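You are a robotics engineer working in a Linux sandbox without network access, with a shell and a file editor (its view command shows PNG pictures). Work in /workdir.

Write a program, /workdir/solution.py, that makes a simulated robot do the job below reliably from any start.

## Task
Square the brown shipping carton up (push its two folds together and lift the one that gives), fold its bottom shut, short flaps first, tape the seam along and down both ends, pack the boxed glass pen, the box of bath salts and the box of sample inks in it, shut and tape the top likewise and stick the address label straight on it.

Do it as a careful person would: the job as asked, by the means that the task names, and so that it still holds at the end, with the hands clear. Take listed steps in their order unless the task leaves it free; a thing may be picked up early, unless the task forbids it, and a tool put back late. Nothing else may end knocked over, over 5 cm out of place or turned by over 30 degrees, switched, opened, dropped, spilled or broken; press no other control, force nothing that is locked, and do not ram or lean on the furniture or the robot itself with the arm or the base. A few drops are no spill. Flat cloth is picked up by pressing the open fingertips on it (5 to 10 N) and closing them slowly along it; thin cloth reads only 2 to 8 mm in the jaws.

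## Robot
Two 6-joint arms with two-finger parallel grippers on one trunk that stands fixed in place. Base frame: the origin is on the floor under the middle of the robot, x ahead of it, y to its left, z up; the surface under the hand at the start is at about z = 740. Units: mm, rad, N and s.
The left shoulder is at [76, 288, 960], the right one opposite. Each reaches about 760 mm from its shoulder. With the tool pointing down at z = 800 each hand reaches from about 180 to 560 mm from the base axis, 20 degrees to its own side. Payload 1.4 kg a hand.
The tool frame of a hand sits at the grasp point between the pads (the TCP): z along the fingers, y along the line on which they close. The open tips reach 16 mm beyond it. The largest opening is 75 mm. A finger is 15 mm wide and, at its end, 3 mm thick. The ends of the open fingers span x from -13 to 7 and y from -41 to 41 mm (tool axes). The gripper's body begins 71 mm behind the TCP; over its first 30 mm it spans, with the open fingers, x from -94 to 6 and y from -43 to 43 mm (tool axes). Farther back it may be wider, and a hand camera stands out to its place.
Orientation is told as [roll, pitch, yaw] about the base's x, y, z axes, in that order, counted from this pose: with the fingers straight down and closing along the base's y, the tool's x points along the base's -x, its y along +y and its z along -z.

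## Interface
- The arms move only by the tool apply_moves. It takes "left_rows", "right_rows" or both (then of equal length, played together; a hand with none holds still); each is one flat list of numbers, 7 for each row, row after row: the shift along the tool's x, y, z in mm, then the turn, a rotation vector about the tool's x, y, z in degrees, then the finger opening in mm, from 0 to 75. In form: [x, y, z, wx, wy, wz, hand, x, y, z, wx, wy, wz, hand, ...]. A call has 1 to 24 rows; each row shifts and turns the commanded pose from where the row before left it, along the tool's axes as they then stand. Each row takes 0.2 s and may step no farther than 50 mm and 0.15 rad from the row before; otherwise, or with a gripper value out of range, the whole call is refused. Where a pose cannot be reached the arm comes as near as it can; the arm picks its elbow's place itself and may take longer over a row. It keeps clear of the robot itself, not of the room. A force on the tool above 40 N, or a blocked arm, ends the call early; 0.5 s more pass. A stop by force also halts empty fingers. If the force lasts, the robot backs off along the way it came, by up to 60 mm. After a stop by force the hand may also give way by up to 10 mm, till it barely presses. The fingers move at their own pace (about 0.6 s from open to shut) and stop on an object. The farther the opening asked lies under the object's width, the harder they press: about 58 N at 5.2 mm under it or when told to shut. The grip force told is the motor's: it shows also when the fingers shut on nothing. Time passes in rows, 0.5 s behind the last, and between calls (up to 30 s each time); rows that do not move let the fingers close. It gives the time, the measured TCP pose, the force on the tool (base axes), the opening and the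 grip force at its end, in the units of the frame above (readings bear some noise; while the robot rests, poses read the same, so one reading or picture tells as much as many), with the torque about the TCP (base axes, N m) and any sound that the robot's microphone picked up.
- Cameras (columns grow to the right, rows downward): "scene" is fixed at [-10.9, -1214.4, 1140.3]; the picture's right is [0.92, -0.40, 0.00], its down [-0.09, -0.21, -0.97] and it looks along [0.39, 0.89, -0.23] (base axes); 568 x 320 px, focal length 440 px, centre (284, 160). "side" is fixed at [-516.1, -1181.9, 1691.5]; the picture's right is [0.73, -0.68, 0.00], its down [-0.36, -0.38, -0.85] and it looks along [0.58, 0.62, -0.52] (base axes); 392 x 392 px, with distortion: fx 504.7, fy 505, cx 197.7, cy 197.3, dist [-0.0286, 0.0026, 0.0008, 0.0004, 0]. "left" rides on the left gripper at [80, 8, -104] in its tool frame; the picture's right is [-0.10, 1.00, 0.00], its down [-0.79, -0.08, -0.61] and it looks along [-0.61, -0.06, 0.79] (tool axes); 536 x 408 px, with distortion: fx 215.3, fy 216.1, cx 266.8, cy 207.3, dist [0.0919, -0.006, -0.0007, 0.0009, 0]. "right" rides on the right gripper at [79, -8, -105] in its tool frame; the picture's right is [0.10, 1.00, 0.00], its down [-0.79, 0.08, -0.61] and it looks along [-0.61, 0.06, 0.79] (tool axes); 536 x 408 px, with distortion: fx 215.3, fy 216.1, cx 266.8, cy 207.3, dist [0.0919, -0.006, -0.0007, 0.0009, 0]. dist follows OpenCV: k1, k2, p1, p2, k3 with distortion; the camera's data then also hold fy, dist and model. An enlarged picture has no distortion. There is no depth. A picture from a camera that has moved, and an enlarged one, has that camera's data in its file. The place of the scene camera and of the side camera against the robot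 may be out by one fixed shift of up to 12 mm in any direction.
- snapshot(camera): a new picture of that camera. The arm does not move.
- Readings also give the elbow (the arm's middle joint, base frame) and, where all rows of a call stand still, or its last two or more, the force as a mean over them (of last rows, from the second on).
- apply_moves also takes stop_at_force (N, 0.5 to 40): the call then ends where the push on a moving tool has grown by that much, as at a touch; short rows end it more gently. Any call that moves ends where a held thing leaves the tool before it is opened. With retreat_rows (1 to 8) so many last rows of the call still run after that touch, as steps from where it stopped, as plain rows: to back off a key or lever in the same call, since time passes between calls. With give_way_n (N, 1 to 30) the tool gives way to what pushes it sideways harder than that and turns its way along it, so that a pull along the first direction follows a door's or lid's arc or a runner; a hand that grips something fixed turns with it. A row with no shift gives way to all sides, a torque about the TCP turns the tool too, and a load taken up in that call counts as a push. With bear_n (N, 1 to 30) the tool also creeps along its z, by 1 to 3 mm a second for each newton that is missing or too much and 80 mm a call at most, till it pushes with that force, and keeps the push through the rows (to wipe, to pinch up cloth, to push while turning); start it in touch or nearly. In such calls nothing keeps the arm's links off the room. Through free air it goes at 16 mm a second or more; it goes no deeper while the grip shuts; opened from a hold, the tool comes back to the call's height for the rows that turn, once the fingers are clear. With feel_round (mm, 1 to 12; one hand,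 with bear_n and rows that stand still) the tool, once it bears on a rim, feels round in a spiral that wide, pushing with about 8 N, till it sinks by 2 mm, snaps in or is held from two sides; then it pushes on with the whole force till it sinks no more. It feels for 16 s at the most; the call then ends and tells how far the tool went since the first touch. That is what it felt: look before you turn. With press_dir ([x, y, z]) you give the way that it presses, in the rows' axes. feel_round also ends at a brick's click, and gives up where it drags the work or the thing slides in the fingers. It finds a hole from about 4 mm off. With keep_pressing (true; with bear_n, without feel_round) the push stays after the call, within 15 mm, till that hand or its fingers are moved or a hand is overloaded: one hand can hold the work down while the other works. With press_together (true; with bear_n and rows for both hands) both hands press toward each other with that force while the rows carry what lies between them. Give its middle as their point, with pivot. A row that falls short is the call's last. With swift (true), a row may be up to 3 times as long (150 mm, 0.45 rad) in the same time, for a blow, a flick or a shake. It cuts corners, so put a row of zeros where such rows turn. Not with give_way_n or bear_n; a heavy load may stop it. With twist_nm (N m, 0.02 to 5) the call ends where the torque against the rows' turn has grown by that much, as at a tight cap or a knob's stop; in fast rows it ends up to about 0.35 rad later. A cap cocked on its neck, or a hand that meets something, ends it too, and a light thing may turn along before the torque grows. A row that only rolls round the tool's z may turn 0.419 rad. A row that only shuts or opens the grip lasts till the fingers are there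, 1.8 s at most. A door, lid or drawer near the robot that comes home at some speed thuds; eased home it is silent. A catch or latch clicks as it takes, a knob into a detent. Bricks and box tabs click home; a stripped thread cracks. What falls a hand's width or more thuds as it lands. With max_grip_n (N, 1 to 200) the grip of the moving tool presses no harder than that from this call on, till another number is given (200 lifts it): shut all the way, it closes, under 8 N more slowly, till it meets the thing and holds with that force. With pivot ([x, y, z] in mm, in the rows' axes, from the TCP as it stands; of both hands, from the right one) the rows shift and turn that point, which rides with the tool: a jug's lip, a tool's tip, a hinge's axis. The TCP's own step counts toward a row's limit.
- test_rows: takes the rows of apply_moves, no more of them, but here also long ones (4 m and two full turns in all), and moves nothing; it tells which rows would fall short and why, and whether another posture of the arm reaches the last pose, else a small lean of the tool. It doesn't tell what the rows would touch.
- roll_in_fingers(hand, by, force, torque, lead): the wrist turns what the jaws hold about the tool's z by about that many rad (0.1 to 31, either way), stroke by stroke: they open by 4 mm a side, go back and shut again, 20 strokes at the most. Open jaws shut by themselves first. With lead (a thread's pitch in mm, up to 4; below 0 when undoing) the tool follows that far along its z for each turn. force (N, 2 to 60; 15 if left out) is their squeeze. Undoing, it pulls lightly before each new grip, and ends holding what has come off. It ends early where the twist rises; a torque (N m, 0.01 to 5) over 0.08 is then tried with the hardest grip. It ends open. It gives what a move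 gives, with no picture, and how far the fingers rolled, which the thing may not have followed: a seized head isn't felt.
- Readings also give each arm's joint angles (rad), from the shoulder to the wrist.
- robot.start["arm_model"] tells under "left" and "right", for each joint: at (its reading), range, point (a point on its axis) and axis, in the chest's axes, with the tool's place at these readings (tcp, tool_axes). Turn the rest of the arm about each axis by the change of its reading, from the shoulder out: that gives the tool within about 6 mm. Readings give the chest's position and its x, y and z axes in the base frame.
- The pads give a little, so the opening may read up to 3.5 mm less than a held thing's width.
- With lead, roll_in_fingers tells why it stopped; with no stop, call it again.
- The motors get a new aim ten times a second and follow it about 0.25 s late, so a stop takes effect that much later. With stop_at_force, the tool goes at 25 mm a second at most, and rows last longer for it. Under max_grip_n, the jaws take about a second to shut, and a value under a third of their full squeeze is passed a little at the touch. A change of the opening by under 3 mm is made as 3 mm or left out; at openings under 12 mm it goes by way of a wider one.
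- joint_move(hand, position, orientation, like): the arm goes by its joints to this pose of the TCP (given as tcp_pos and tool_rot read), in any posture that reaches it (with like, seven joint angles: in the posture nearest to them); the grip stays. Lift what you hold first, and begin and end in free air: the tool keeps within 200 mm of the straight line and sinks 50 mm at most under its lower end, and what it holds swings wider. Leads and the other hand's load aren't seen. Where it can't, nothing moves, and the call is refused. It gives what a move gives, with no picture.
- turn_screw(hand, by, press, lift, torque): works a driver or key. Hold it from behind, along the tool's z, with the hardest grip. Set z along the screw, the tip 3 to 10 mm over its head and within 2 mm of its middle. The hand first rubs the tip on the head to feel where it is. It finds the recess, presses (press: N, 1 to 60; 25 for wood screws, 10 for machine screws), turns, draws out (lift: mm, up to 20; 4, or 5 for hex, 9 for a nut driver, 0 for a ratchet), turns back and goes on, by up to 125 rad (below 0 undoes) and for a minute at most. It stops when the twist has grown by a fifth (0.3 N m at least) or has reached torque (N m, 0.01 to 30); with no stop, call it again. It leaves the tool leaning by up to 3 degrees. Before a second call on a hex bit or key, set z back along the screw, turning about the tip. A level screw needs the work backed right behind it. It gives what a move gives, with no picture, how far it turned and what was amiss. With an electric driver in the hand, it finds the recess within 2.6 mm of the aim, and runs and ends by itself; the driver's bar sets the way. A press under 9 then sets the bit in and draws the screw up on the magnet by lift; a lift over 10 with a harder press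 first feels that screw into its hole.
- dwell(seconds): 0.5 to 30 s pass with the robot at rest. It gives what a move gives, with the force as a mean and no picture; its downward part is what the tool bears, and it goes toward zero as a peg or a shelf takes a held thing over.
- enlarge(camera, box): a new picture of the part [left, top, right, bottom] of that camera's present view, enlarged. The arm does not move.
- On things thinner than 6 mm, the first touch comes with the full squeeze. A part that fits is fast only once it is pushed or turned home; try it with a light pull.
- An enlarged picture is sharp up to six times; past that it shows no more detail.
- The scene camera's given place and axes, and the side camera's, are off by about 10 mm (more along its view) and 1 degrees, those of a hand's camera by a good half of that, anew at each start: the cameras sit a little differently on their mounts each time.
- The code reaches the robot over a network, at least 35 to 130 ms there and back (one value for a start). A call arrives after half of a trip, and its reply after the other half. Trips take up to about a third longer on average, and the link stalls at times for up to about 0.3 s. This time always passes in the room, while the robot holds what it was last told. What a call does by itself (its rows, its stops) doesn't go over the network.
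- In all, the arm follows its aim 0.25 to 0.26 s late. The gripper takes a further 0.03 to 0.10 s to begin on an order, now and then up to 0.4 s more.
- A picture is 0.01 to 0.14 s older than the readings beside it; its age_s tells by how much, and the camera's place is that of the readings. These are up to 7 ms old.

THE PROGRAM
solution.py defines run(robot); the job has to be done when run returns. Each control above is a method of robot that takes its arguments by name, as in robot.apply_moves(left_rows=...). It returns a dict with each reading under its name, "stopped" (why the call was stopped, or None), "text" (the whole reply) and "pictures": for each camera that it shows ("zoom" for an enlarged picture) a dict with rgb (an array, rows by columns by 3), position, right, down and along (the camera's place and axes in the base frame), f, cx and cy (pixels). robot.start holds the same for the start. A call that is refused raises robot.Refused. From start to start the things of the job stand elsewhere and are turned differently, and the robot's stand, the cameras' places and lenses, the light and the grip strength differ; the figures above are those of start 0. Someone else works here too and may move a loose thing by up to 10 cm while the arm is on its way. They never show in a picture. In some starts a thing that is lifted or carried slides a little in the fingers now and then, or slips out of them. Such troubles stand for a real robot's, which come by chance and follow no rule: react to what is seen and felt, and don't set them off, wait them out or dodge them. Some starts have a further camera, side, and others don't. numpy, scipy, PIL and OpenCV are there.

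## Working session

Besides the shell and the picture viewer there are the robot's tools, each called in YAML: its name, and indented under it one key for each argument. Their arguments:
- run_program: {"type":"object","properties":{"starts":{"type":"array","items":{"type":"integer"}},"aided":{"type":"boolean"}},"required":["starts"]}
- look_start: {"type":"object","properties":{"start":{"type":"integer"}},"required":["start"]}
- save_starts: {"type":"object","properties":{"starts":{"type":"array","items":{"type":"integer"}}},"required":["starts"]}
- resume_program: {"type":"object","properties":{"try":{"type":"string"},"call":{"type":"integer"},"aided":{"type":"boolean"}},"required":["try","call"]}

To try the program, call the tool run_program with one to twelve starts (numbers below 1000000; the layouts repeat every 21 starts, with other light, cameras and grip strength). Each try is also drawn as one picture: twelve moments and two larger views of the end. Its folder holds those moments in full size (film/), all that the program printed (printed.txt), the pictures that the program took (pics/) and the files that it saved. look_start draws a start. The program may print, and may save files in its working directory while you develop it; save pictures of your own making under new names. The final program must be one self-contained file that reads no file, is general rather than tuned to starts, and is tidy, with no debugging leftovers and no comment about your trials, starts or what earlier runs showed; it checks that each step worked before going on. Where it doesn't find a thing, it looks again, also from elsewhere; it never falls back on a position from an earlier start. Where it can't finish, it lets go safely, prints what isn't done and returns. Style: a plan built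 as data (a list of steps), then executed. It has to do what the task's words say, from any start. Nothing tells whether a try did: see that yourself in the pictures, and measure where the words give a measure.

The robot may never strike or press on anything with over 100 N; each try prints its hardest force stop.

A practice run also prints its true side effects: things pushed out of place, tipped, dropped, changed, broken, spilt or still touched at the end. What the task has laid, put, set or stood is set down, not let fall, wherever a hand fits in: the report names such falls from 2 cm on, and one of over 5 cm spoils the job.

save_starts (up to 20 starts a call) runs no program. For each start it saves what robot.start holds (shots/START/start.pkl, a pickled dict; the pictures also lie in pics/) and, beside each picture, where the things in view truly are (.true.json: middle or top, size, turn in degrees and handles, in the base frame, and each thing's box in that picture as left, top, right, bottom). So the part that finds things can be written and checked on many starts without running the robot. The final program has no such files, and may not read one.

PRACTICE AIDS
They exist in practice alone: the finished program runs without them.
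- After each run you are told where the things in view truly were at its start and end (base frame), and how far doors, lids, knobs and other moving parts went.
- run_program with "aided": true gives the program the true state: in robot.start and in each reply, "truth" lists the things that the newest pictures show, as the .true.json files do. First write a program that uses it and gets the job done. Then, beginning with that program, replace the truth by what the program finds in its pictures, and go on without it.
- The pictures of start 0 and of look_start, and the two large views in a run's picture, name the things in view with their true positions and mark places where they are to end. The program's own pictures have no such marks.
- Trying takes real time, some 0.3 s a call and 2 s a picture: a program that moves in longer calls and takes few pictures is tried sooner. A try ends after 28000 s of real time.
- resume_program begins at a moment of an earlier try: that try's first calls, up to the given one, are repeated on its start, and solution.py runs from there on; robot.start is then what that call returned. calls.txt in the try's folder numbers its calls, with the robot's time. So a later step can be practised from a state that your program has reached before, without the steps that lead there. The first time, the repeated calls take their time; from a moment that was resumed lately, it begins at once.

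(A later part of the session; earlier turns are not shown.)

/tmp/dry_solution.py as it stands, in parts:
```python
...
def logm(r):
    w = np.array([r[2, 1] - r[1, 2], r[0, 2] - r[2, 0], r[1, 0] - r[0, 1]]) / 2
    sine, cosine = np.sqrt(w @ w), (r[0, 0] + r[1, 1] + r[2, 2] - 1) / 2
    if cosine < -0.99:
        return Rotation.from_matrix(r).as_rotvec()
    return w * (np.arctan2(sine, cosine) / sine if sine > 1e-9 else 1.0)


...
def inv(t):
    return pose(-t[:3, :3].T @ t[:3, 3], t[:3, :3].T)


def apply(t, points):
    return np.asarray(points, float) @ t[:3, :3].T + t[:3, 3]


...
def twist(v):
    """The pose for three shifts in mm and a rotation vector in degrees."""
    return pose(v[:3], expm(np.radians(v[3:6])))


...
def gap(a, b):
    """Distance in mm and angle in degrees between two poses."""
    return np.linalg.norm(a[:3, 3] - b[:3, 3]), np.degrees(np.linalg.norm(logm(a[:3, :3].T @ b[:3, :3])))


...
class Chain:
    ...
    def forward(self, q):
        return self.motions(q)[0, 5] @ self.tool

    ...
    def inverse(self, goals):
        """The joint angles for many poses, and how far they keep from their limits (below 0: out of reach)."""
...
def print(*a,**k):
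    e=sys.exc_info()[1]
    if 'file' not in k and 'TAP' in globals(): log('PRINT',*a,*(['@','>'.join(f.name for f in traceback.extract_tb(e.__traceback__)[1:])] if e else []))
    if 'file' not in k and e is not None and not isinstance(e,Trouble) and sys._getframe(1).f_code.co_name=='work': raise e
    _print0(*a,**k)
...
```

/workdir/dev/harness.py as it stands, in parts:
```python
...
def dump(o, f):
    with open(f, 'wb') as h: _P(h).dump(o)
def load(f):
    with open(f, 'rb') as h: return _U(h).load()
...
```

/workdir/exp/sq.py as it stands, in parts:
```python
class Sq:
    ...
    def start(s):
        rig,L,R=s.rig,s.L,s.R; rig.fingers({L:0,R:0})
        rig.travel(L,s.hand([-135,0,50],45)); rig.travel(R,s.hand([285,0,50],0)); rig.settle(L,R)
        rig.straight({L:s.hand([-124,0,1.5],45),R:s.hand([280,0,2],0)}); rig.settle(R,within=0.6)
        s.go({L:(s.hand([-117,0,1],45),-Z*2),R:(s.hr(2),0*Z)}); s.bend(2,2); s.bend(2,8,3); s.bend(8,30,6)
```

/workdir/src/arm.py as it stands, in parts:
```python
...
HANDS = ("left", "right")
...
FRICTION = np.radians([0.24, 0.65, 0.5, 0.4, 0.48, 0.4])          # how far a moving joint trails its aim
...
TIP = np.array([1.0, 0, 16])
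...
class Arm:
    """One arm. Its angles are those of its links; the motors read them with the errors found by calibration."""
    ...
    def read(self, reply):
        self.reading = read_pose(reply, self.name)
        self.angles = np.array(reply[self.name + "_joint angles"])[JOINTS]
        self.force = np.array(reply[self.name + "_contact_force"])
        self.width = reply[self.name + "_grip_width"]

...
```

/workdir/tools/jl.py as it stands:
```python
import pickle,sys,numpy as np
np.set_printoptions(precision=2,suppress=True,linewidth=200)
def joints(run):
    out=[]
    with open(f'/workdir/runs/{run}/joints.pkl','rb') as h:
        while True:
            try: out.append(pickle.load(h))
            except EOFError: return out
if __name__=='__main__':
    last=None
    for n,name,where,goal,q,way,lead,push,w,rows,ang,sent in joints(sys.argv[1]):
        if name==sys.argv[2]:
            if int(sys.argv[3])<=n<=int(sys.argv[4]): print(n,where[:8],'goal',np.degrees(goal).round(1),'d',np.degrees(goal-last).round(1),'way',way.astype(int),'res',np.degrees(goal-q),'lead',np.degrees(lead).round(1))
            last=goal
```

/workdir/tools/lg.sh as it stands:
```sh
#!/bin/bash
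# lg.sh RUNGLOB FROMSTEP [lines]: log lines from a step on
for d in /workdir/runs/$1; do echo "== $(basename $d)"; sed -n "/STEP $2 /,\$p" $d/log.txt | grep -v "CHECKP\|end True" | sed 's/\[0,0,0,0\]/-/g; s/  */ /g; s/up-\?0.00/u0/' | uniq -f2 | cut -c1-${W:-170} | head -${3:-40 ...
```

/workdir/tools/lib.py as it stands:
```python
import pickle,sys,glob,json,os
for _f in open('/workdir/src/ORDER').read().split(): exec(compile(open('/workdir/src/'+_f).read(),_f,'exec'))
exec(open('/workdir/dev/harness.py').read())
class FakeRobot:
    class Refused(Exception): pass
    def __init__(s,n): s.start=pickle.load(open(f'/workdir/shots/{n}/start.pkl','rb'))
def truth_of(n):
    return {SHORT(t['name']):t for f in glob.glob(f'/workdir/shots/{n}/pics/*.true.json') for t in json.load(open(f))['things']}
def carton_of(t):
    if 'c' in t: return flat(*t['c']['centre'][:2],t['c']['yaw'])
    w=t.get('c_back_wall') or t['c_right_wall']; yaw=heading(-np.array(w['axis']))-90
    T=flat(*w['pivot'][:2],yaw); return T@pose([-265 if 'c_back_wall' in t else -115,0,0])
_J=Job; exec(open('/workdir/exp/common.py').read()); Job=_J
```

```bash
cd /workdir && cat > /tmp/r1.py <<'EOF'
exec(open('/workdir/tools/lib.py').read())
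sys.path.insert(0,'/workdir/tools')
from jl import joints
np.set_printoptions(precision=2,suppress=True,linewidth=220)
rows=[]
for s in (1,2,8,11):
    import os
    if not os.path.exists(f'/workdir/shots/{s}/start.pkl'): print('no shots',s); continue
    R=FakeRobot(s); arms={n:Arm(n,R.start) for n in HANDS}
    prev={}
    for n,name,where,goal,q,way,lead,push,w,nr,ang,sent in joints(f'082_start{s}'):
        a=arms[name]
        (m,),_=a.motors.inverse(sent)
        if name in prev:
            rows.append(dict(s=s,n=n,name=name,where=where,m=m,ang=ang,way=way,push=push,w=w,nr=nr,dm=m-prev[name][0],da=ang-prev[name][1],goal=goal,q=q,lead=lead,arm=a))
        prev[name]=(m,ang)
    for nm,a in arms.items(): print(s,nm,gap(a.motors.forward(a.angles),a.reading))
pickle.dump([{k:v for k,v in r.items() if k!='arm'} for r in rows],open('/tmp/rows.pkl','wb'))
from collections import Counter
print(Counter(r['where'].split('>')[-1] for r in rows))
free=[r for r in rows if r['where'].split('>')[-1]=='travel' and r['w']==0]
for s in (1,2,8,11):
  for name in HANDS:
    F=[r for r in free if r['s']==s and r['name']==name]
    res=np.degrees([r['m']-r['ang'] for r in F]); way=np.array([r['way'] for r in F])
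    print(s,name,len(F))
    print('   fr',np.array([ (res[way[:,j]>0,j].mean()-res[way[:,j]<0,j].mean())/2 for j in range(6)]),'bias',np.array([ (res[way[:,j]>0,j].mean()+res[way[:,j]<0,j].mean())/2 for j in range(6)]),'sd',np.array([np.sqrt((res[way[:,j]>0,j].var()+res[way[:,j]<0,j].var())/2) for j in range(6)]))
EOF
python3 /tmp/r1.py
```

```text
1 left (np.float64(0.21478082052858014), np.float64(0.13504237485029535))
1 right (np.float64(0.3351987951291323), np.float64(0.0797701852494809))
2 left (np.float64(0.6081384750119045), np.float64(0.10520973135083539))
2 right (np.float64(0.46039356333404485), np.float64(0.014971843869013188))
8 left (np.float64(0.6985734269918975), np.float64(0.17866185828976963))
8 right (np.float64(0.17867514800081277), np.float64(0.12049045547633405))
11 left (np.float64(0.2850332306621082), np.float64(0.11396330483163684))
11 right (np.float64(0.5567188295590955), np.float64(0.09428380520325982))
Counter({'_': 3622})
1 left 0Traceback (most recent call last):
  File "/tmp/r1.py", line 27, in <module>
    print('   fr',np.array([ (res[way[:,j]>0,j].mean()-res[way[:,j]<0,j].mean())/2 for j in range(6)]),'bias',np.array([ (res[way[:,j]>0,j].mean()+res[way[:,j]<0,j].mean())/2 for j in range(6)]),'sd',np.array([np.sqrt((res[way[:,j]>0,j].var()+res[way[:,j]<0,j].var())/2) for j in range(6)]))
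                                  ~~~^^^^^
IndexError: too many indices for array: array is 1-dimensional, but 2 were indexed
```

```bash
cd /workdir && sed -i "s/r\['where'\].split('>')\[-1\]/r['where'].split('>')[-2]/g" /tmp/r1.py && python3 /tmp/r1.py | tail -22
```

```text
1 left (np.float64(0.21478082052858014), np.float64(0.13504237485029535))
1 right (np.float64(0.3351987951291323), np.float64(0.0797701852494809))
2 left (np.float64(0.6081384750119045), np.float64(0.10520973135083539))
2 right (np.float64(0.46039356333404485), np.float64(0.014971843869013188))
8 left (np.float64(0.6985734269918975), np.float64(0.17866185828976963))
8 right (np.float64(0.17867514800081277), np.float64(0.12049045547633405))
11 left (np.float64(0.2850332306621082), np.float64(0.11396330483163684))
11 right (np.float64(0.5567188295590955), np.float64(0.09428380520325982))
Counter({'': 3622})
1 left 0Traceback (most recent call last):
  File "/tmp/r1.py", line 27, in <module>
    print('   fr',np.array([ (res[way[:,j]>0,j].mean()-res[way[:,j]<0,j].mean())/2 for j in range(6)]),'bias',np.array([ (res[way[:,j]>0,j].mean()+res[way[:,j]<0,j].mean())/2 for j in range(6)]),'sd',np.array([np.sqrt((res[way[:,j]>0,j].var()+res[way[:,j]<0,j].var())/2) for j in range(6)]))
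                                  ~~~^^^^^
IndexError: too many indices for array: array is 1-dimensional, but 2 were indexed
```

```bash
cd /workdir && python3 - <<'EOF'
import pickle
from collections import Counter
rows=pickle.load(open('/tmp/rows.pkl','rb'))
print(Counter(r['where'] for r in rows).most_common(40))
EOF
```

```text
[('straight><lambda>>_', 1841), ('travel><lambda>>_', 697), ('settle><lambda>>_', 670), ('fingers><lambda>>_', 358), ('withdraw><lambda>>_', 56)]
```

```bash
cd /workdir && sed -i "s/r\['where'\].split('>')\[-2\]/r['where'].split('>')[0]/g" /tmp/r1.py && python3 /tmp/r1.py | tail -17
```

```text
Counter({'straight': 1841, 'travel': 697, 'settle': 670, 'fingers': 358, 'withdraw': 56})
1 left 91
   fr [0.64 1.48 1.47 1.94 1.33 3.8 ] bias [-0.39 -0.15  0.62 -0.4  -0.23 -0.23] sd [ 1.61  2.84  4.21  5.93  3.77 13.99]
1 right 81
   fr [0.89 1.3  0.96 0.86 1.19 2.82] bias [-0.4  -0.21  0.51 -0.31 -0.1  -0.55] sd [2.71 2.99 2.17 1.93 2.68 8.51]
2 left 97
   fr [0.83 1.34 1.44 1.62 1.79 2.86] bias [-0.27  0.76 -0.7  -0.15 -1.11  0.73] sd [2.57 3.06 3.24 4.85 5.92 7.88]
2 right 92
   fr [0.95 1.33 1.19 0.89 1.63 3.2 ] bias [ 0.14  0.35  0.29 -0.68 -0.01  0.47] sd [2.6  2.86 2.88 2.93 4.49 8.99]
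8 left 89
   fr [0.58 1.16 1.28 1.46 1.48 2.27] bias [ 0.03  0.45 -0.6   0.77 -0.41  0.28] sd [1.34 1.87 2.71 4.46 4.36 6.96]
8 right 84
   fr [1.03 1.63 1.09 0.8  1.08 2.19] bias [-0.06  0.84 -0.25 -0.15 -0.14  1.46] sd [3.3  3.61 2.28 1.76 2.84 8.4 ]
11 left 18
   fr [1.52 1.67 2.62 2.11 2.54 7.86] bias [-0.09 -0.52  0.99  0.16  0.22  2.06] sd [ 2.87  1.93  4.67  4.05  4.94 12.63]
11 right 68
   fr [0.77 1.44 1.21 0.52 1.19 3.07] bias [ 0.39  0.42 -1.26  0.72  0.36 -1.01] sd [2.13 2.84 3.26 1.73 2.51 7.83]
```

```bash
cd /workdir && cat > /tmp/r2.py <<'EOF'
exec(open('/workdir/tools/lib.py').read())
np.set_printoptions(precision=2,suppress=True,linewidth=220)
rows=pickle.load(open('/tmp/rows.pkl','rb'))
arms={(s,n):Arm(n,FakeRobot(s).start) for s in (1,2,8,11) for n in HANDS}
free=[r for r in rows if r['where'].split('>')[0]=='travel' and r['w']==0 and r['nr']<24 and np.abs(r['m']-r['ang']).max()<.06]
for s in (1,2,8,11):
  for name in HANDS:
    F=[r for r in free if r['s']==s and r['name']==name]
    res=np.degrees([r['m']-r['ang'] for r in F]); way=np.array([r['way'] for r in F])
    print(s,name,len(F),'fr',np.array([ (res[way[:,j]>0,j].mean()-res[way[:,j]<0,j].mean())/2 for j in range(6)]),'bias',np.array([ (res[way[:,j]>0,j].mean()+res[way[:,j]<0,j].mean())/2 for j in range(6)]),'sd',np.array([np.sqrt((res[way[:,j]>0,j].var()+res[way[:,j]<0,j].var())/2) for j in range(6)]))
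# residual vs elbow
for lo,hi in ((0,40),(40,50),(50,65),(65,80),(80,100),(100,180)):
    F=[r for r in free if lo<=np.degrees(r['ang'][2])<hi]
    if len(F)<5: continue
    res=np.degrees([r['m']-r['ang'] for r in F]); way=np.array([r['way'] for r in F])
    print(lo,hi,len(F),'fr',np.array([ (res[way[:,j]>0,j].mean()-res[way[:,j]<0,j].mean())/2 for j in range(6)]),'bias',np.array([ (res[way[:,j]>0,j].mean()+res[way[:,j]<0,j].mean())/2 for j in range(6)]),'sd',np.array([np.sqrt((res[way[:,j]>0,j].var()+res[way[:,j]<0,j].var())/2) for j in range(6)]))
EOF
python3 /tmp/r2.py 2>&1 | grep -v Warn; W=200 tools/lg.sh 082_start1 21 60
```

```text
1 left 81 fr [0.28 0.71 0.49 0.49 0.46 0.37] bias [-0.32 -0.02  0.09 -0.2  -0.12 -0.25] sd [0.23 0.3  0.38 0.39 0.23 0.3 ]
1 right 72 fr [0.23 0.71 0.5  0.35 0.54 0.45] bias [-0.13 -0.22  0.21 -0.03 -0.11  0.05] sd [0.3  0.52 0.8  0.44 0.21 0.31]
2 left 83 fr [0.17 0.61 0.57 0.36 0.54 0.46] bias [ 0.03  0.16 -0.75  0.61  0.02  0.04] sd [0.29 0.46 0.68 0.53 0.28 0.33]
2 right 77 fr [0.26 0.66 0.54 0.38 0.53 0.51] bias [-0.1   0.09  0.16 -0.43  0.08  0.05] sd [0.22 0.4  0.53 0.5  0.23 0.32]
8 left 79 fr [0.27 0.78 0.53 0.37 0.37 0.33] bias [-0.07  0.08 -0.27  0.32 -0.14 -0.29] sd [0.22 0.43 0.59 0.58 0.25 0.36]
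8 right 73 fr [0.28 0.62 0.57 0.39 0.51 0.46] bias [ 0.13  0.05  0.1  -0.21  0.05  0.27] sd [0.23 0.47 0.65 0.53 0.21 0.38]
11 left 10 fr [0.15 0.88 0.76 0.46 0.41 0.54] bias [ 0.03 -0.11  0.1   0.09 -0.08  0.16] sd [0.14 0.31 0.54 0.56 0.23 0.28]
11 right 53 fr [0.23 0.75 0.41 0.19 0.55 0.44] bias [ 0.03  0.42 -0.88  0.59 -0.05  0.07] sd [0.19 0.58 1.07 0.67 0.2  0.27]
0 40 25 fr [0.23 0.71 0.06 0.28 0.47 0.38] bias [ 0.04  0.52 -1.25  0.71 -0.07  0.08] sd [0.13 0.72 1.04 0.7  0.2  0.22]
40 50 29 fr [0.19 0.79 0.24 0.4  0.53 0.32] bias [-0.01 -0.02 -0.35  0.09 -0.02 -0.01] sd [0.16 0.34 0.75 0.64 0.18 0.4 ]
50 65 70 fr [0.21 0.75 0.21 0.27 0.52 0.37] bias [-0.07  0.17 -0.66  0.31 -0.08 -0.06] sd [0.27 0.54 0.92 0.76 0.2  0.37]
65 80 84 fr [0.24 0.89 0.78 0.45 0.49 0.42] bias [-0.16 -0.16  0.17  0.    0.   -0.06] sd [0.27 0.56 1.01 0.61 0.25 0.27]
80 100 123 fr [0.24 0.73 0.48 0.32 0.55 0.42] bias [-0.03 -0.02 -0.07 -0.06 -0.02  0.03] sd [0.18 0.36 0.51 0.53 0.22 0.31]
100 180 197 fr [0.28 0.51 0.54 0.41 0.46 0.5 ] bias [-0.06  0.02 -0.1   0.04 -0.04 -0.02] sd [0.34 0.38 0.54 0.61 0.31 0.45]
== 082_start1
992 1692s STEP 21 set down what the hands hold
992 1692s STEP 22 put the tape gun back
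998 1704s relook 0 tape gun [ 341.2 -668.4] 23 err [14.8 -3.9 0. ] 1.1 tilt 0 BAD
1004 1709s relook 1 tape gun [ 342.7 -667.8] 23 err [16.3 -3.9 0. ] 1.1 tilt 0 BAD
1009 1714s relook 1 tape gun [ 338.6 -670.5] 22 err [11.5 -4.8 0. ] 0.3 tilt 0 BAD
1009 1714s PRINT put the tape gun back: the hand has missed the tape gun @ return_gun>move>take
1018 1724s relook 1 tape gun [ 344.8 -667.5] 23 err [18.5 -4.4 0. ] 0.9 tilt 0 BAD
1023 1729s relook 1 tape gun [ 340.7 -671.6] 22 err [12.5 -5.3 0. ] 0.1 tilt 0 BAD
1023 1729s PRINT put the tape gun back: the hand has missed the tape gun @ return_gun>move>take
1033 1740s search tape gun [ 335.9 -673.8] 23 err [ 7.3 -5.5 0. ] 1.3 tilt 0 BAD
1033 1740s relook 0 tape gun [ 335.9 -673.8] 23 err [ 7.3 -5.5 0. ] 1.3 tilt 0 BAD
1039 1745s relook 0 tape gun [ 341.4 -668.9] 23 err [14.2 -3.1 0. ] 1.2 tilt 0 BAD
1044 1750s relook 1 tape gun [ 343.7 -667.9] 23 err [16.8 -3. 0. ] 1.1 tilt 0 BAD
1049 1755s relook 1 tape gun [ 339.7 -671.6] 22 err [10.7 -4.6 0. ] 0.1 tilt 0 BAD
1049 1755s PRINT put the tape gun back: the hand has missed the tape gun @ return_gun>move>take
1059 1765s relook 1 tape gun [ 344.1 -668.3] 23 err [16. -3.1 0. ] 1.1 tilt 0 BAD
1064 1770s relook 1 tape gun [ 342.5 -669.8] 23 err [14. -3.9 0. ] 0.6 tilt 0 BAD
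1064 1770s PRINT put the tape gun back: the hand has missed the tape gun @ return_gun>move>take
1074 1780s relook 1 tape gun [ 341.1 -669. ] 23 err [13. -2.6 0. ] 1.3 tilt 0 BAD
1080 1786s relook 1 tape gun [ 343.1 -668.2] 22 err [11.2 -4.3 0. ] -0.3 tilt 0 BAD
1080 1786s PRINT put the tape gun back: the hand has missed the tape gun @ return_gun>move>take
1083 1790s end False cpu3
1083 1790s PRINT stopped after step 22 @ run>work
```

```bash
cd /workdir && sed -n 1,105p dev/harness.py
```

```text
# ---- development harness (never part of the final program) ----
import pickle, os, sys, time, traceback, io
np.set_printoptions(suppress=True, linewidth=220, precision=1)
class _P(pickle.Pickler):
    def persistent_id(self, o):
        if isinstance(o, type) and globals().get(o.__name__) is o and o.__module__ == __name__: return ('cls', o.__name__)
        if isinstance(o, Tap): return ('tap', '')
    def reducer_override(self, o):
        c = type(o)
        if globals().get(c.__name__) is c and c.__module__ == __name__ and not isinstance(o, BaseException):
            d = dict(o.__dict__)
            if c is Picture:
                d = {k: v for k, v in d.items() if k not in ('colour','tint','warmth','likes','brightness')}; d['rgb'] = cv2.imencode('.png', d['rgb'].astype(np.uint8))[1]
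            return object.__new__, (c,), d
        return NotImplemented
class _U(pickle.Unpickler):
    def persistent_load(self, p): return globals()[p[1]] if p[0] == 'cls' else globals().get('TAP')
def _fix(self, d):
    self.__dict__.update(d); self.rgb = (self.rgb if self.rgb.ndim == 3 else cv2.imdecode(self.rgb, 1)).astype(np.float32); self.likes = {}
Picture.__setstate__ = _fix
def dump(o, f):
    with open(f, 'wb') as h: _P(h).dump(o)
def load(f):
    with open(f, 'rb') as h: return _U(h).load()
SHORT = lambda n: n.replace('brown shipping carton', 'c').replace(' flap', '').replace('box of ', '').replace('boxed glass ', '').replace(' ', '_')
class Tap:
    def __init__(s, robot):
        s.time = 0; s.robot = robot; s.start = robot.start; s.Refused = robot.Refused; s.n = 0; s.truth = {}; s.log = []; s.see(robot.start); s.verbose = True; s.heard_ = []; s.heard = []
    def see(s, r):
        for t in r.get('truth') or []: s.truth[SHORT(t['name'])] = dict(t, n=s.n)
    def __getattr__(s, name):
        def f(**kw):
            r = getattr(s.robot, name)(**kw); s.n += 1; s.see(r)
            extra = [l for l in r['text'].split('\n') if l and not l.startswith(('time', 'left_', 'right_', 'chest', 'left joints', 'right joints', 'taken', 'stops so far', 'stopped in')) and 'of its own' not in l]
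            s.heard = getattr(s,'heard_',[]); s.heard_ = s.heard = s.heard + [e for e in extra if 'heard' in e]
            s.time = r.get('time', getattr(s, 'time', 0))
            if (extra and not globals().get('DRY')) or r['stopped']: log('  >>', r['stopped'] or '', [e[:200] for e in extra])
            return r
        return f
def log(*a):
    with open('log.txt', 'a') as h: print(TAP.n, f'{TAP.time:.0f}s', *a, file=h)
def hinges():
    t = TAP.truth; g = lambda k: ('%4.0f' % t[k]['now'] + ('' if t[k]['n'] == TAP.n else '?')) if k in t else '   -'
    c = t.get('c', {})
    return 'walls' + g('c_right_wall') + g('c_back_wall') + g('c_left_wall') + ' bot(l,r,f,b)' + ''.join(g(f'c_{k}_bottom') for k in ('left', 'right', 'front', 'back')) + ' top' + ''.join(g(f'c_{k}_top') for k in ('left', 'right', 'front', 'back')) + f" c{c.get('centre')} yaw {c.get('yaw')} tilt {c.get('tilt')}" + ('' if c.get('n') == TAP.n else '?')
def show(*arms, tag=''):
    for a in arms:
        print(TAP.n, tag, a.name[0], 'tip', apply(a.tool, TIP), 'err', apply(a.tool, TIP) - apply(a.target, TIP), 'dq', np.degrees(a.q - a.goal), 'F', a.force, 'w', a.width)
def scene(name, cam='scene', at=None, span=500):
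    p = Picture(TAP.start['pictures'][cam]) if cam in TAP.start.get('pictures', {}) else TAP.cams[cam]
    if at is None: d = TAP.snapshot(camera=cam)['pictures'][cam]
    else:
        c = apply(inv(p.read), at); u, v = p.project(c)[0]; hh = min(p.focal[0] * span / 2 / c[2], p.height / 2); hw = min(hh * p.width / p.height, p.width / 2)
        u = np.clip(u, hw, p.width - hw); v = np.clip(v, hh, p.height - hh)
        d = TAP.enlarge(camera=cam, box=[int(u - hw), int(v - hh), int(u + hw), int(v + hh)])['pictures']['zoom']
    cv2.imwrite(f'v{TAP.n:04d}_{name}.png', d['rgb'][..., ::-1])
def checkpoint(job, name):
    dump(dict(job=job, n=TAP.n, truth=TAP.truth, cams=TAP.cams), f'ck_{TAP.n:04d}_{name}.pkl'); log('CHECKPOINT', name)
def begin(robot, resume=None):
    global TAP
    TAP = Tap(robot)
    if resume:
        import glob
        d = load(sorted(glob.glob('/workdir/runs/' + resume))[-1]); TAP.n = d['n']; TAP.truth = d['truth']; TAP.cams = d['cams']; TAP.see(robot.start)
        d['job'].rig.heard=''; d['job'].rig.squeeze=d['job'].rig.wariness=0.0; [vars(a).setdefault('adrift',False) for a in d['job'].rig.arms]
        return d['job']
    TAP.cams = {c: Picture(p) for c, p in robot.start['pictures'].items()}
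def draw(im, pic, segs, col, scale=1):
    for a, b in segs:
        P = np.linspace(a, b, 10); P = P[P[:, 2] > 10]
        if len(P) > 1: cv2.polylines(im, [(((pic.project(P) + .5) * scale - .5) * 16).round().astype(np.int32)], False, col, 1, cv2.LINE_AA, 4)
def sheet(tiles, cols, out='/tmp/m.png'):
    h = max(t.shape[0] for t in tiles); w = max(t.shape[1] for t in tiles)
    M = np.zeros((h * ((len(tiles) + cols - 1) // cols), w * cols, 3), np.uint8)
    for k, t in enumerate(tiles): M[k // cols * h:k // cols * h + t.shape[0], k % cols * w:k % cols * w + t.shape[1]] = t
    cv2.imwrite(out, M[..., ::-1])
def truth_carton(t=None, G=np.eye(4)):
    t = t or TAP.truth; parts = {k: v for k, v in t.items() if k.startswith('c_') and 'now' in v}
    newest = max(v.get('n', 0) for v in parts.values()); fresh = {k: v for k, v in parts.items() if v.get('n', 0) == newest}
    ws = [(v.get('n', 0), v['now'] if 'back' not in k else 180 - v['now']) for k, v in parts.items() if k.endswith('wall')]
    c = Carton(np.eye(4), max(ws)[1] if ws else 2.0)
    for (w, e) in c.flaps:
        k = f"c_{w}_{'top' if e > 0 else 'bottom'}"
        if k in parts: c.flaps[w, e] = parts[k]['now']
    P = c.panels(); A, B = [], []
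    for k, v in fresh.items():
        _, w, kind = k.split('_')
        if kind == 'wall': A.append(P[w].frame[:3, 3]); B.append(v['centre'])
        else:
            e = 1 if kind == 'top' else -1
            A += [P[w, e].frame[:3, 3], c.flap(w, e)[:3, 3]]; B += [v['centre'], v['pivot']]
    A, B = np.array(A), np.array(B, float); r = Rotation.align_vectors(B - B.mean(0), A - A.mean(0))[0].as_matrix()
    c.frame = pose(B.mean(0) - r @ A.mean(0), r); c.misfit = np.abs(apply(c.frame, A) - B).max(); c.frame = G @ c.frame
    return c
def describe(c):
    f = c.frame
    return f"at {f[:3,3]} x {f[:3,0].round(2).tolist()} z {f[:3,2].round(2).tolist()} corner {c.corner:.1f} bot(f,r,b,l) {np.array([c.flaps[w,-1] for w in WALLS])} top {np.array([c.flaps[w,1] for w in WALLS])}"
WHY=[False]; _plan=Rig.plan
def _plan_why(self,arm,layers,costs=0.0,links=None,touched=None,others=None,room=5.0,**scene):
    w=_plan(self,arm,layers,costs,links,touched,others,room,**scene)
    if w is None and WHY[0]:
        layers=np.asarray(layers); cs=np.broadcast_to(costs,layers.shape[:2]); out=[]
        for k,l in enumerate(layers):
            qs,sl=arm.chain.inverse(l); ok=(sl>0)&np.isfinite(cs[k])
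            if not ok.any(): out.append(f'{k}:reach({np.degrees(sl[np.isfinite(cs[k])].max()):.0f})'); continue
```

```bash
cd /workdir && cat > /tmp/r3.py <<'EOF'
exec(open('/workdir/tools/lib.py').read())
np.set_printoptions(precision=2,suppress=True,linewidth=220)
for s in (2,11):
  for f in sorted(glob.glob(f'runs/082_start{s}/ck_*'))[::2]:
    j=load(f)['job']
    for a in j.rig.arms:
        T=a.motors.forward(a.angles)
        (m,),_=a.motors.inverse(a.reading)
        print(s,f[-12:],a.name[0],np.degrees(a.angles).round(),'dp',a.reading[:3,3]-T[:3,3],'dr',np.degrees(logm(a.reading[:3,:3]@T[:3,:3].T)),'dq',np.degrees(m-a.angles))
print(FakeRobot(2).start['arm_model'])
EOF
python3 /tmp/r3.py 2>&1 | cut -c1-1500
```

```text
2 _0054_s3.pkl l [ 58.  34.  92.  49. 141. -96.] dp [ 0.13 -0.17  0.67] dr [-0.02 -0.07  0.03] dq [ 0.01 -0.01 -0.12  0.12  0.05  0.05]
2 _0054_s3.pkl r [-61.  15. 107.  35.  38. 107.] dp [-0.1  -0.37 -0.07] dr [-0.04 -0.03 -0.1 ] dq [-0.03 -0.03  0.08 -0.19  0.02  0.1 ]
2 _0102_s5.pkl l [ 16.  -3. 147.  37.  87. -72.] dp [ 0.01 -0.17  0.11] dr [ 0.01 -0.02  0.04] dq [ 0.05 -0.02 -0.01  0.02  0.01  0.09]
2 _0102_s5.pkl r [-23. -15. 111.  67.  91.  -0.] dp [0.16 0.08 0.09] dr [ 0.01 -0.03 -0.01] dq [ 0.01  0.01 -0.02 -0.01 -0.02  0.03]
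2 _0140_s7.pkl l [  68.   46.   59.   47.   93. -107.] dp [ 0.04 -0.13 -0.1 ] dr [ 0.02  0.05 -0.01] dq [-0.01  0.08 -0.15  0.11 -0.04 -0.  ]
2 _0140_s7.pkl r [-57.   8. 106.  80.  61. -55.] dp [-0.2  -0.11 -0.07] dr [ 0.04  0.01 -0.03] dq [-0.06  0.03 -0.    0.02 -0.   -0.03]
2 _0179_s9.pkl l [51. 36. 65. 55. 73. 61.] dp [-0.05 -0.01  0.18] dr [-0.02 -0.    0.02] dq [ 0.   -0.03  0.02 -0.01 -0.    0.02]
2 _0179_s9.pkl r [-50.  -4. 126.  77.  42.  70.] dp [ 0.05  0.27 -0.11] dr [ 0.1  -0.    0.03] dq [ 0.04  0.05  0.04 -0.01 -0.06 -0.02]
2 0252_s11.pkl l [  56.   21.   73.   57.   91. -111.] dp [ 0.03 -0.57  0.91] dr [-0.1  -0.08 -0.09] dq [ 0.02  0.01 -0.16  0.02 -0.03 -0.06]
2 0252_s11.pkl r [14.  7. 78. 78. 86. 17.] dp [-0.14  0.05 -0.15] dr [ 0.05  0.07 -0.03] dq [-0.02  0.01  0.03  0.01 -0.07  0.02]
2 0434_s13.pkl l [34. 23. 79. 44. 71. 44.] dp [-0.02 -0.12  0.56] dr [-0.03  0.02  0.07] dq [ 0.01 -0.01 -0.09  0.08  0.02  0.1 ]
2 0434_s13.pkl r [  -7.   17.   81.   71.   50. -106.] dp [ 0.02 -0.26  0.05] dr [-0.02 -0.01 -0.03] dq [-0.03 -0.01 -0.   -0.    0.02 -0.  ]
2 0609_s15.pkl l [  3. -17. 113.  66.  87.  -1.] dp [0.4  0.18 0.17] dr [ 0.09 -0.05  0.06] dq [ 0.03  0.05 -0.07 -0.02  0.12  0.06]
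2 0609_s15.pkl r [ 29.   2. 108.  38. 104. -67.] dp [-0.16  0.43 -0.03] dr [0.01 0.02 0.  ] dq [ 0.07  0.03 -0.03  0.03  0.02  0.07]
2 0735_s17.pkl l [  4. -17. 112.  67.  85.  -1.] dp [-0.03 -0.17  0.09] dr [ 0.02 -0.01 -0.06] dq [ 0.06 -0.01 -0.01  0.01  0.01 -0.01]
2 0735_s17.pkl r [19. 14. 87. 51. 98. 19.] dp [-0.   -0.17  0.11] dr [-0.01 -0.03 -0.08] dq [-0.01 -0.03  0.02 -0.    0.05  0.05]
2 0896_s19.pkl l [16. 63. 47. 64. 30. 64.] dp [-0.13 -0.2   0.29] dr [-0.08  0.04  0.02] dq [ 0.02 -0.07  0.14 -0.12 -0.08  0.09]
2 0896_s19.pkl r [ 19.  -2. 114.  43.  91. -14.] dp [-0.36  0.07 -0.54] dr [-0.07  0.08  0.1 ] dq [ 0.05  0.02  0.08 -0.01  0.01 -0.07]
2 1031_s21.pkl l [ 72.  40.  68.  53. 123. -65.] dp [-0.32 -0.15 -0.49] dr [ 0.11  0.04 -0.12] dq [ 0.04  0.04  0.03 -0.   -0.03 -0.09]
2 1031_s21.pkl r [ -5.  -0. 114.  47.  69.  77.] dp [ 0.05 -0.19  0.46] dr [-0.08 -0.17  0.03] dq [-0.01 -0.12  0.04 -0.07  0.05 -0.06]
2 1054_s23.pkl l [  4. -17. 112.  66.  86.  -1.] dp [-0.2  -0.02 -0.41] dr [ 0.09 -0.    0.03] dq [ 0.08 -0.05  0.13 -0.07  0.12  0.08]
2 1054_s23.pkl r [-51.  32. 102.  22.  68. -47.] dp [-0.36 -0.58 -0.24] dr [-0.03  0.06 -0.03] dq [-0.06  0.07 -0.07  0.03  0.04 -0.06]
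11 _0052_s3.pkl l [  62.   41.   83.   58.  146. -105.] dp [-0.24  0.18 -0.27] dr [ 0.04  0.03 -0.04] dq [ 0.01 -0.05  0.15 -0.1  -0.   -0.05]
11 _0052_s3.pkl r [ -8.  24.  73.  69. 109. -12.] dp [-0.02 -0.2  -0.34] dr [ 0.03 -0.02 -0.1 ] dq [-0.04  0.01  0.05 -0.06 -0.02  0.07]
11 _0074_s5.pkl l [ -6.  39.  88.  50. 122.  77.] dp [ 0.44 -0.61  0.1 ] dr [ 0.03 -0.09 -0.07] dq [ 0.09 -0.01  0.01 -0.07  0.02  0.03]
11 _0074_s5.pkl r [-21.  -7. 106.  74.  91.   4.] dp [-0.09  0.23  0.2 ] dr [-0.01 -0.04  0.01] dq [ 0.04 -0.07  0.01  0.02  0.    0.03]
{'left': {'at': [0.56043, 0.30159, 0.0, 1.57149, 1.26449, 1.57882, 0.55467], 'range': [[-2.58309, 3.01942], [-1.53589, 2.05949], [0.0, 0.0], [0.03491, 3.05433], [-1.53589, 1.53589], [0.03491, 3.10669], [-2.05949, 2.05949]], 'point': [[60.0, 300.0, -40.9], [76.9, 289.3, 0.0], [76.9, 289.3, 0.0], [143.4, 247.7, 252.1], [356.6, 113.9, 236.4], [390.3, 92.7, 162.6], [357.1, 113.9, 127.1]], 'axis': [[0.0, 0.0, -1.0], [0.5315, 0.847, 0.0], [0.0, 0.0, 0.0], [0.5315, 0.847, 0.0], [0.5315, 0.847, 0.0], [0.847, -0.5315, 0.0041], [-0.0077, -0.0047, 1.0]], 'slides': [False, False, False, False, False, False, False], 'tcp': [314.2, 114.7, -4.2], 'tool_axes': [[-1.0, 0.0057, -0.0077], [0.0057, 1.0, 0.0047], [0.0077, 0.0047, -1.0]]}, 'right': {'at': [0.33615, 0.31416, 0.0, 1.55683, 1.25995, 1.56155, 0.3351], 'range': [[-2.58309, 3.01942], [-1.53589, 2.05949], [0.0, 0.0], [0.03491, 3.05433], [-1.53589, 1.53589], [0.03491, 3.10669], [-2.05949, 2.05949]], 'point': [[60.0, -300.0, -40.9], [78.9, -293.4, 0.0], [78.9, -293.4, 0.0], [155.9, -266.5, 251.1], [393.6, -183.4, 235.9], [431.6, -170.2, 162.4], [394.6, -182.8, 126.7]], 'axis': [[0.0, 0.0, 1.0], [-0.3298, 0.944, 0.0], [0.0, 0.0, 0.0], [-0.3298, 0.944, 0.0], [-0.3298, 0.944, 0.0], [-0.944, -0.3298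, -0.0107], [0.0071, 0.0123, -0.9999]], 'slides': [False, False, False, False, False, False, False], 'tcp': [351.5, -181.2, -4.6], 'tool_axes': [[-1.0, -0.0011, -0.0071], [-0.0012, 0.9999, 0.0123], [0.0071, 0.0123, -0.9999]]}}
```

```bash
cd /workdir && grep -c joint_move runs/082_start*/calls.txt; grep -n joint_move runs/082_start*/calls.txt | cut -c1-100; cat > /tmp/r4.py <<'EOF'
exec(open('/workdir/tools/lib.py').read())
from scipy.optimize import least_squares
np.set_printoptions(precision=2,suppress=True,linewidth=220)
rows=pickle.load(open('/tmp/rows.pkl','rb'))
arms={(s,n):Arm(n,FakeRobot(s).start) for s in (1,2,8,11) for n in HANDS}
free=[r for r in rows if r['where'].split('>')[0]=='travel' and r['w']==0 and r['nr']<24 and np.abs(r['m']-r['ang']).max()<.06]
for s in (1,2,8,11):
  for name in HANDS:
   for lo,hi in ((0,200),(200,500),(500,1200)):
    a=arms[s,name]; F=[r for r in free if r['s']==s and r['name']==name and lo<=r['n']<hi]
    if len(F)<12: continue
    S=np.array([a.motors.forward(r['m']) for r in F]); ang=np.array([r['ang'] for r in F]); way=np.array([r['way'] for r in F])
    def res(x):
        G=a.reading@twist(x)@inv(a.reading)
        return np.degrees(a.motors.inverse(G@S)[0]-ang-FRICTION*way)
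    f=least_squares(lambda x:res(x).ravel(),np.zeros(6),loss='soft_l1',f_scale=.4)
    print(s,name,lo,len(F),'x',f.x,'before',res(np.zeros(6)).std(axis=0),'after',res(f.x).std(axis=0), 'rot0',np.degrees(FakeRobot(s).start[name+'_tool_rot']))
EOF
python3 /tmp/r4.py 2>&1 | grep -v Warn
```

```text
runs/082_start1/calls.txt:1
runs/082_start11/calls.txt:0
runs/082_start2/calls.txt:0
runs/082_start8/calls.txt:0
runs/082_start1/calls.txt:987:987 1686.8 s joint_move
1 left 0 21 x [ 0.63 -0.72 -0.84  0.   -0.02  0.15] before [0.12 0.28 0.33 0.36 0.21 0.17] after [0.12 0.27 0.33 0.37 0.21 0.17] rot0 [-0.11  0.4  -0.29]
1 left 200 21 x [ 1.67 -1.41 -0.43 -0.13  0.18  0.17] before [0.12 0.27 0.43 0.47 0.16 0.29] after [0.11 0.2  0.37 0.41 0.16 0.29] rot0 [-0.11  0.4  -0.29]
1 left 500 39 x [ 1.17 -2.14  0.07 -0.09  0.17 -0.01] before [0.26 0.31 0.38 0.38 0.23 0.27] after [0.21 0.19 0.26 0.34 0.22 0.25] rot0 [-0.11  0.4  -0.29]
1 right 0 18 x [ 0.57  0.08  0.81 -0.02  0.09 -0.07] before [0.17 0.29 0.25 0.26 0.23 0.17] after [0.19 0.27 0.24 0.23 0.22 0.18] rot0 [0.57 0.   0.  ]
1 right 200 22 x [-0.01  0.44  0.85  0.07  0.15 -0.1 ] before [0.13 0.34 0.42 0.43 0.17 0.2 ] after [0.12 0.31 0.43 0.44 0.17 0.19] rot0 [0.57 0.   0.  ]
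1 right 500 32 x [-0.03 -0.85  0.75  0.15  0.11 -0.41] before [0.41 0.61 1.02 0.4  0.23 0.39] after [0.3  0.5  0.65 0.29 0.22 0.26] rot0 [0.57 0.   0.  ]
2 left 0 22 x [ 1.17  0.19  1.71 -0.21  0.12  0.16] before [0.2  0.38 0.59 0.5  0.28 0.33] after [0.2  0.35 0.53 0.47 0.25 0.32] rot0 [ 0.29 -0.4  -0.29]
2 left 200 24 x [-0.37  0.04  1.69  0.14 -0.11  0.03] before [0.27 0.34 0.49 0.46 0.19 0.31] after [0.29 0.3  0.49 0.43 0.21 0.28] rot0 [ 0.29 -0.4  -0.29]
2 left 500 37 x [ 1.26  1.16  2.7   0.09 -0.19  0.08] before [0.31 0.5  0.65 0.48 0.29 0.31] after [0.27 0.34 0.5  0.45 0.3  0.29] rot0 [ 0.29 -0.4  -0.29]
2 right 0 20 x [ 0.66  0.46 -0.3  -0.03  0.07 -0.05] before [0.22 0.29 0.26 0.37 0.21 0.32] after [0.23 0.3  0.27 0.36 0.18 0.29] rot0 [ 0.69 -0.4   0.11]
2 right 200 22 x [ 0.43  0.38 -0.92  0.    0.1  -0.2 ] before [0.19 0.37 0.54 0.43 0.25 0.3 ] after [0.18 0.35 0.5  0.43 0.25 0.29] rot0 [ 0.69 -0.4   0.11]
2 right 500 35 x [ 1.88  1.47 -2.85 -0.26  0.19 -0.15] before [0.23 0.42 0.6  0.51 0.23 0.34] after [0.21 0.39 0.43 0.4  0.19 0.29] rot0 [ 0.69 -0.4   0.11]
8 left 0 24 x [-0.35 -0.5   0.76  0.03 -0.    0.03] before [0.14 0.35 0.43 0.39 0.21 0.19] after [0.13 0.35 0.4  0.35 0.21 0.17] rot0 [0.17 0.29 0.23]
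8 left 200 24 x [ 1.18 -0.64  0.56  0.17 -0.07 -0.13] before [0.19 0.34 0.34 0.45 0.3  0.35] after [0.19 0.29 0.34 0.39 0.26 0.33] rot0 [0.17 0.29 0.23]
8 left 500 31 x [ 3.11 -1.28  1.54  0.09 -0.13 -0.44] before [0.26 0.51 0.76 0.65 0.24 0.38] after [0.17 0.38 0.49 0.46 0.25 0.24] rot0 [0.17 0.29 0.23]
8 right 0 21 x [ 0.77 -0.03 -0.3   0.05 -0.1  -0.1 ] before [0.18 0.37 0.36 0.28 0.22 0.33] after [0.18 0.32 0.33 0.29 0.21 0.29] rot0 [0.52 0.11 0.11]
8 right 200 21 x [ 0.74 -0.45 -0.49 -0.03 -0.03 -0.04] before [0.17 0.37 0.57 0.53 0.21 0.35] after [0.14 0.37 0.55 0.54 0.19 0.36] rot0 [0.52 0.11 0.11]
8 right 500 31 x [-0.03 -2.01 -0.68  0.02 -0.13 -0.16] before [0.27 0.55 0.8  0.59 0.2  0.37] after [0.19 0.34 0.44 0.37 0.19 0.33] rot0 [0.52 0.11 0.11]
11 right 0 42 x [0.67 0.09 1.42 0.   0.07 0.01] before [0.2  0.62 1.15 0.75 0.22 0.29] after [0.22 0.59 1.08 0.7  0.23 0.33] rot0 [0.   0.69 0.29]
```

```bash
cd /workdir && cat > /tmp/r5.py <<'EOF'
exec(open('/workdir/tools/lib.py').read())
np.set_printoptions(precision=2,suppress=True,linewidth=220)
rows=pickle.load(open('/tmp/rows.pkl','rb'))
arms={(s,n):Arm(n,FakeRobot(s).start) for s in (1,2,8,11) for n in HANDS}
last={}; S=[]
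for r in rows:
    k=(r['s'],r['name'])
    if k in last and r['where'].startswith('settle') and np.abs(r['dm']).max()<.08: S.append((last[k],r))
    last[k]=r
print(len(S))
for lo,hi in ((0,65),(65,180)):
  print('elbow',lo,hi)
  for j in range(6):
    out=[]
    for flip in (0,1):
        D=np.degrees([[r['dm'][j]*r['way'][j],r['da'][j]*r['way'][j]] for p,r in S if (p['way'][j]!=r['way'][j])==flip and abs(r['dm'][j])>1e-3 and lo<=np.degrees(r['ang'][2])<hi and p['way'][j]!=0])
        d=D[:,0]-D[:,1]
        out.append(f"flip{flip} n{len(D)} dm {D[:,0].mean():.2f} da {D[:,1].mean():.2f} lost {np.percentile(d,[10,30,50,70,90])}")
    print(j,f'2F {2*np.degrees(FRICTION[j]):.2f}',*out)
# misses
M=[]
for p,r in S:
    a=arms[r['s'],r['name']]
    def miss(x):
        A,B=a.motors.forward(x['goal']),a.motors.forward(x['q']); return max(np.linalg.norm(apply(A,TIP)-apply(B,TIP)),gap(A,B)[1]/.7)
    M.append((np.degrees(r['ang'][2]),p['where'].startswith('settle'),miss(p),miss(r)))
M=np.array(M)
for lo,hi in ((0,50),(50,65),(65,90),(90,180)):
    for again in (0,1):
        m=M[(M[:,0]>=lo)&(M[:,0]<hi)&(M[:,1]==again)]
        print(lo,hi,again,len(m),'before',np.percentile(m[:,2],[10,50,90]),'after',np.percentile(m[:,3],[10,50,90]))
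EOF
python3 /tmp/r5.py 2>&1 | grep -v Warn
```

```text
663
elbow 0 65
0 2F 0.48 flip0 n39 dm 0.12 da 0.14 lost [-0.14 -0.05 -0.03  0.03  0.07] flip1 n64 dm 0.84 da 0.39 lost [0.36 0.41 0.47 0.52 0.55]
1 2F 1.30 flip0 n96 dm 0.48 da 0.64 lost [-0.6  -0.23 -0.08  0.09  0.24] flip1 n49 dm 1.74 da 0.24 lost [1.25 1.41 1.51 1.58 1.82]
2 2F 1.00 flip0 n64 dm 0.90 da 1.40 lost [-1.6  -0.71 -0.38 -0.12  0.51] flip1 n91 dm 1.69 da 1.10 lost [-0.19  0.41  0.69  0.98  1.37]
3 2F 0.80 flip0 n41 dm 0.43 da 0.94 lost [-1.02 -0.57 -0.37 -0.26 -0.01] flip1 n108 dm 1.47 da 1.02 lost [-0.18  0.24  0.47  0.7   1.15]
4 2F 0.96 flip0 n36 dm 0.16 da 0.32 lost [-0.34 -0.24 -0.18 -0.06  0.07] flip1 n83 dm 1.26 da 0.57 lost [0.48 0.59 0.69 0.76 0.94]
5 2F 0.80 flip0 n35 dm 0.22 da 0.40 lost [-0.48 -0.26 -0.16 -0.    0.14] flip1 n99 dm 1.21 da 0.65 lost [0.28 0.46 0.57 0.67 0.81]
elbow 65 180
0 2F 0.48 flip0 n97 dm 0.18 da 0.22 lost [-0.18 -0.1  -0.03  0.03  0.08] flip1 n230 dm 0.89 da 0.45 lost [0.29 0.4  0.45 0.5  0.6 ]
1 2F 1.30 flip0 n258 dm 0.31 da 0.37 lost [-0.38 -0.15 -0.03  0.08  0.23] flip1 n168 dm 1.70 da 0.26 lost [1.13 1.37 1.45 1.56 1.7 ]
2 2F 1.00 flip0 n167 dm 0.51 da 0.69 lost [-0.59 -0.34 -0.17  0.01  0.25] flip1 n270 dm 1.46 da 0.62 lost [0.4  0.71 0.88 1.02 1.22]
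3 2F 0.80 flip0 n181 dm 0.41 da 0.60 lost [-0.64 -0.4  -0.18  0.01  0.25] flip1 n276 dm 1.27 da 0.77 lost [0.04 0.32 0.49 0.68 0.95]
4 2F 0.96 flip0 n104 dm 0.21 da 0.30 lost [-0.32 -0.18 -0.09  0.    0.12] flip1 n298 dm 1.27 da 0.55 lost [0.45 0.6  0.73 0.82 0.98]
5 2F 0.80 flip0 n122 dm 0.22 da 0.37 lost [-0.4  -0.24 -0.14 -0.03  0.1 ] flip1 n301 dm 1.18 da 0.62 lost [0.29 0.47 0.6  0.67 0.83]
0 50 0 39 before [2.27 3.37 6.8 ] after [1.44 3.56 9.86]
0 50 1 35 before [1.57 2.9  3.92] after [1.21 3.84 9.96]
50 65 0 36 before [2.08 3.08 4.78] after [1.03 2.37 4.08]
50 65 1 49 before [1.67 2.74 4.3 ] after [1.42 2.41 4.98]
65 90 0 119 before [1.98 3.25 7.29] after [0.98 2.53 5.63]
65 90 1 127 before [1.64 2.68 4.42] after [1.14 2.42 4.51]
90 180 0 117 before [1.63 2.89 5.14] after [1.04 2.32 4.18]
90 180 1 141 before [1.45 2.67 4.17] after [0.96 2.21 4.13]
```

```bash
cd /workdir && cat > /tmp/r6.py <<'EOF'
exec(open('/workdir/tools/lib.py').read())
np.set_printoptions(precision=2,suppress=True,linewidth=220)
rows=pickle.load(open('/tmp/rows.pkl','rb'))
arms={(s,n):Arm(n,FakeRobot(s).start) for s in (1,2,8,11) for n in HANDS}
last={}; S=[]; Fi=[]
for r in rows:
    k=(r['s'],r['name'])
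    if k in last and r['where'].startswith('settle') and np.abs(r['dm']).max()<.08: S.append((last[k],r))
    if k in last and r['where'].startswith('fingers') and np.abs(r['dm']).max()<1e-4 and r['w']==0 and not last[k]['where'].startswith('fingers') and last[k]['nr']<24: Fi.append((last[k],r))
    last[k]=r
print('still rows: da*way',len(Fi)); D=np.degrees([r['da']*r['way'] for p,r in Fi]); print(np.percentile(D,[10,50,90],axis=0))
for j in range(6):
    D=np.degrees([[r['da'][j]*r['way'][j]] for p,r in S if abs(r['dm'][j])<3e-4]); print(j,'unmoved',len(D),np.percentile(D,[10,50,90]) if len(D) else '')
for j in range(6):
  for flip in (0,1):
    P=[(p,r) for p,r in S if (p['way'][j]!=r['way'][j])==flip and abs(r['dm'][j])>1e-3 and p['way'][j]!=0]
    w=np.array([r['way'][j] for p,r in P]); y=np.degrees([r['da'][j] for p,r in P])*w
    dm=np.degrees([r['dm'][j] for p,r in P])*w; lag=np.degrees([p['m'][j]-p['ang'][j] for p,r in P])*w
    A=np.c_[np.ones(len(y)),dm]; c=np.linalg.lstsq(A,y,rcond=None)[0]
    B=np.c_[A,lag]; c2=np.linalg.lstsq(B,y,rcond=None)[0]
    oth=np.degrees([r['dm'] for p,r in P])*w[:,None]; C=np.c_[np.ones(len(y)),oth]; c3=np.linalg.lstsq(C,y,rcond=None)[0]
    print(j,flip,len(y),'c',c,'sd %.2f'%(y-A@c).std(),'| with lag',c2,'sd %.2f'%(y-B@c2).std(),'| all',c3,'sd %.2f'%(y-C@c3).std())
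EOF
python3 /tmp/r6.py 2>&1 | grep -v Warn
```

```text
still rows: da*way 259
[[ 0.    0.    0.    0.   -0.11  0.  ]
 [ 0.06  0.    0.11  0.    0.    0.  ]
 [ 0.17  0.23  0.4   0.41  0.29  0.29]]
0 unmoved 224 [0.   0.06 0.17]
1 unmoved 89 [0.   0.11 0.29]
2 unmoved 64 [0.   0.11 0.52]
3 unmoved 54 [-0.1   0.23  0.63]
4 unmoved 135 [0.   0.   0.29]
5 unmoved 99 [0.   0.11 0.3 ]
0 0 136 c [0.03 1.04] sd 0.11 | with lag [-0.03  0.84  0.18] sd 0.10 | all [ 0.02  1.08 -0.01 -0.02 -0.01 -0.01 -0.03] sd 0.10
0 1 294 c [-0.33  0.87] sd 0.12 | with lag [-0.29  0.82  0.04] sd 0.12 | all [-0.35  0.88 -0.    0.   -0.01 -0.01  0.  ] sd 0.12
1 0 354 c [0.02 1.16] sd 0.30 | with lag [-0.03  1.1   0.06] sd 0.30 | all [ 0.02 -0.08  1.1  -0.01  0.04  0.   -0.03] sd 0.29
1 1 217 c [-0.98  0.72] sd 0.29 | with lag [-1.    0.73 -0.01] sd 0.29 | all [-1.16 -0.08  0.86  0.06 -0.03 -0.02  0.01] sd 0.26
2 0 231 c [0.24 1.05] sd 0.62 | with lag [0.2  0.97 0.06] sd 0.62 | all [ 0.22  0.04 -0.03  1.07  0.04  0.03  0.11] sd 0.61
2 1 361 c [-1.41  1.42] sd 0.50 | with lag [-1.45  1.44 -0.02] sd 0.50 | all [-1.45  0.06  0.02  1.48  0.08 -0.01  0.01] sd 0.49
3 0 222 c [0.22 1.06] sd 0.43 | with lag [0.21 1.04 0.02] sd 0.43 | all [ 0.22 -0.02  0.   -0.02  1.04  0.08 -0.07] sd 0.42
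3 1 384 c [-0.94  1.34] sd 0.45 | with lag [-0.79  1.25  0.11] sd 0.43 | all [-0.87 -0.03 -0.02 -0.07  1.26 -0.03 -0.02] sd 0.44
4 0 140 c [0.08 1.17] sd 0.17 | with lag [0.07 1.17 0.01] sd 0.17 | all [ 0.06  0.   -0.01 -0.03 -0.05  1.25 -0.01] sd 0.16
4 1 381 c [-1.29  1.46] sd 0.19 | with lag [-1.17  1.39  0.07] sd 0.19 | all [-1.27  0.02 -0.   -0.01  0.01  1.44 -0.01] sd 0.19
5 0 157 c [0.09 1.35] sd 0.26 | with lag [0.05 1.27 0.08] sd 0.26 | all [ 0.1  -0.05 -0.01 -0.03 -0.04 -0.05  1.35] sd 0.26
5 1 400 c [-1.15  1.49] sd 0.21 | with lag [-1.07  1.44  0.06] sd 0.21 | all [-1.17 -0.   -0.01  0.01  0.01 -0.01  1.51] sd 0.21
```

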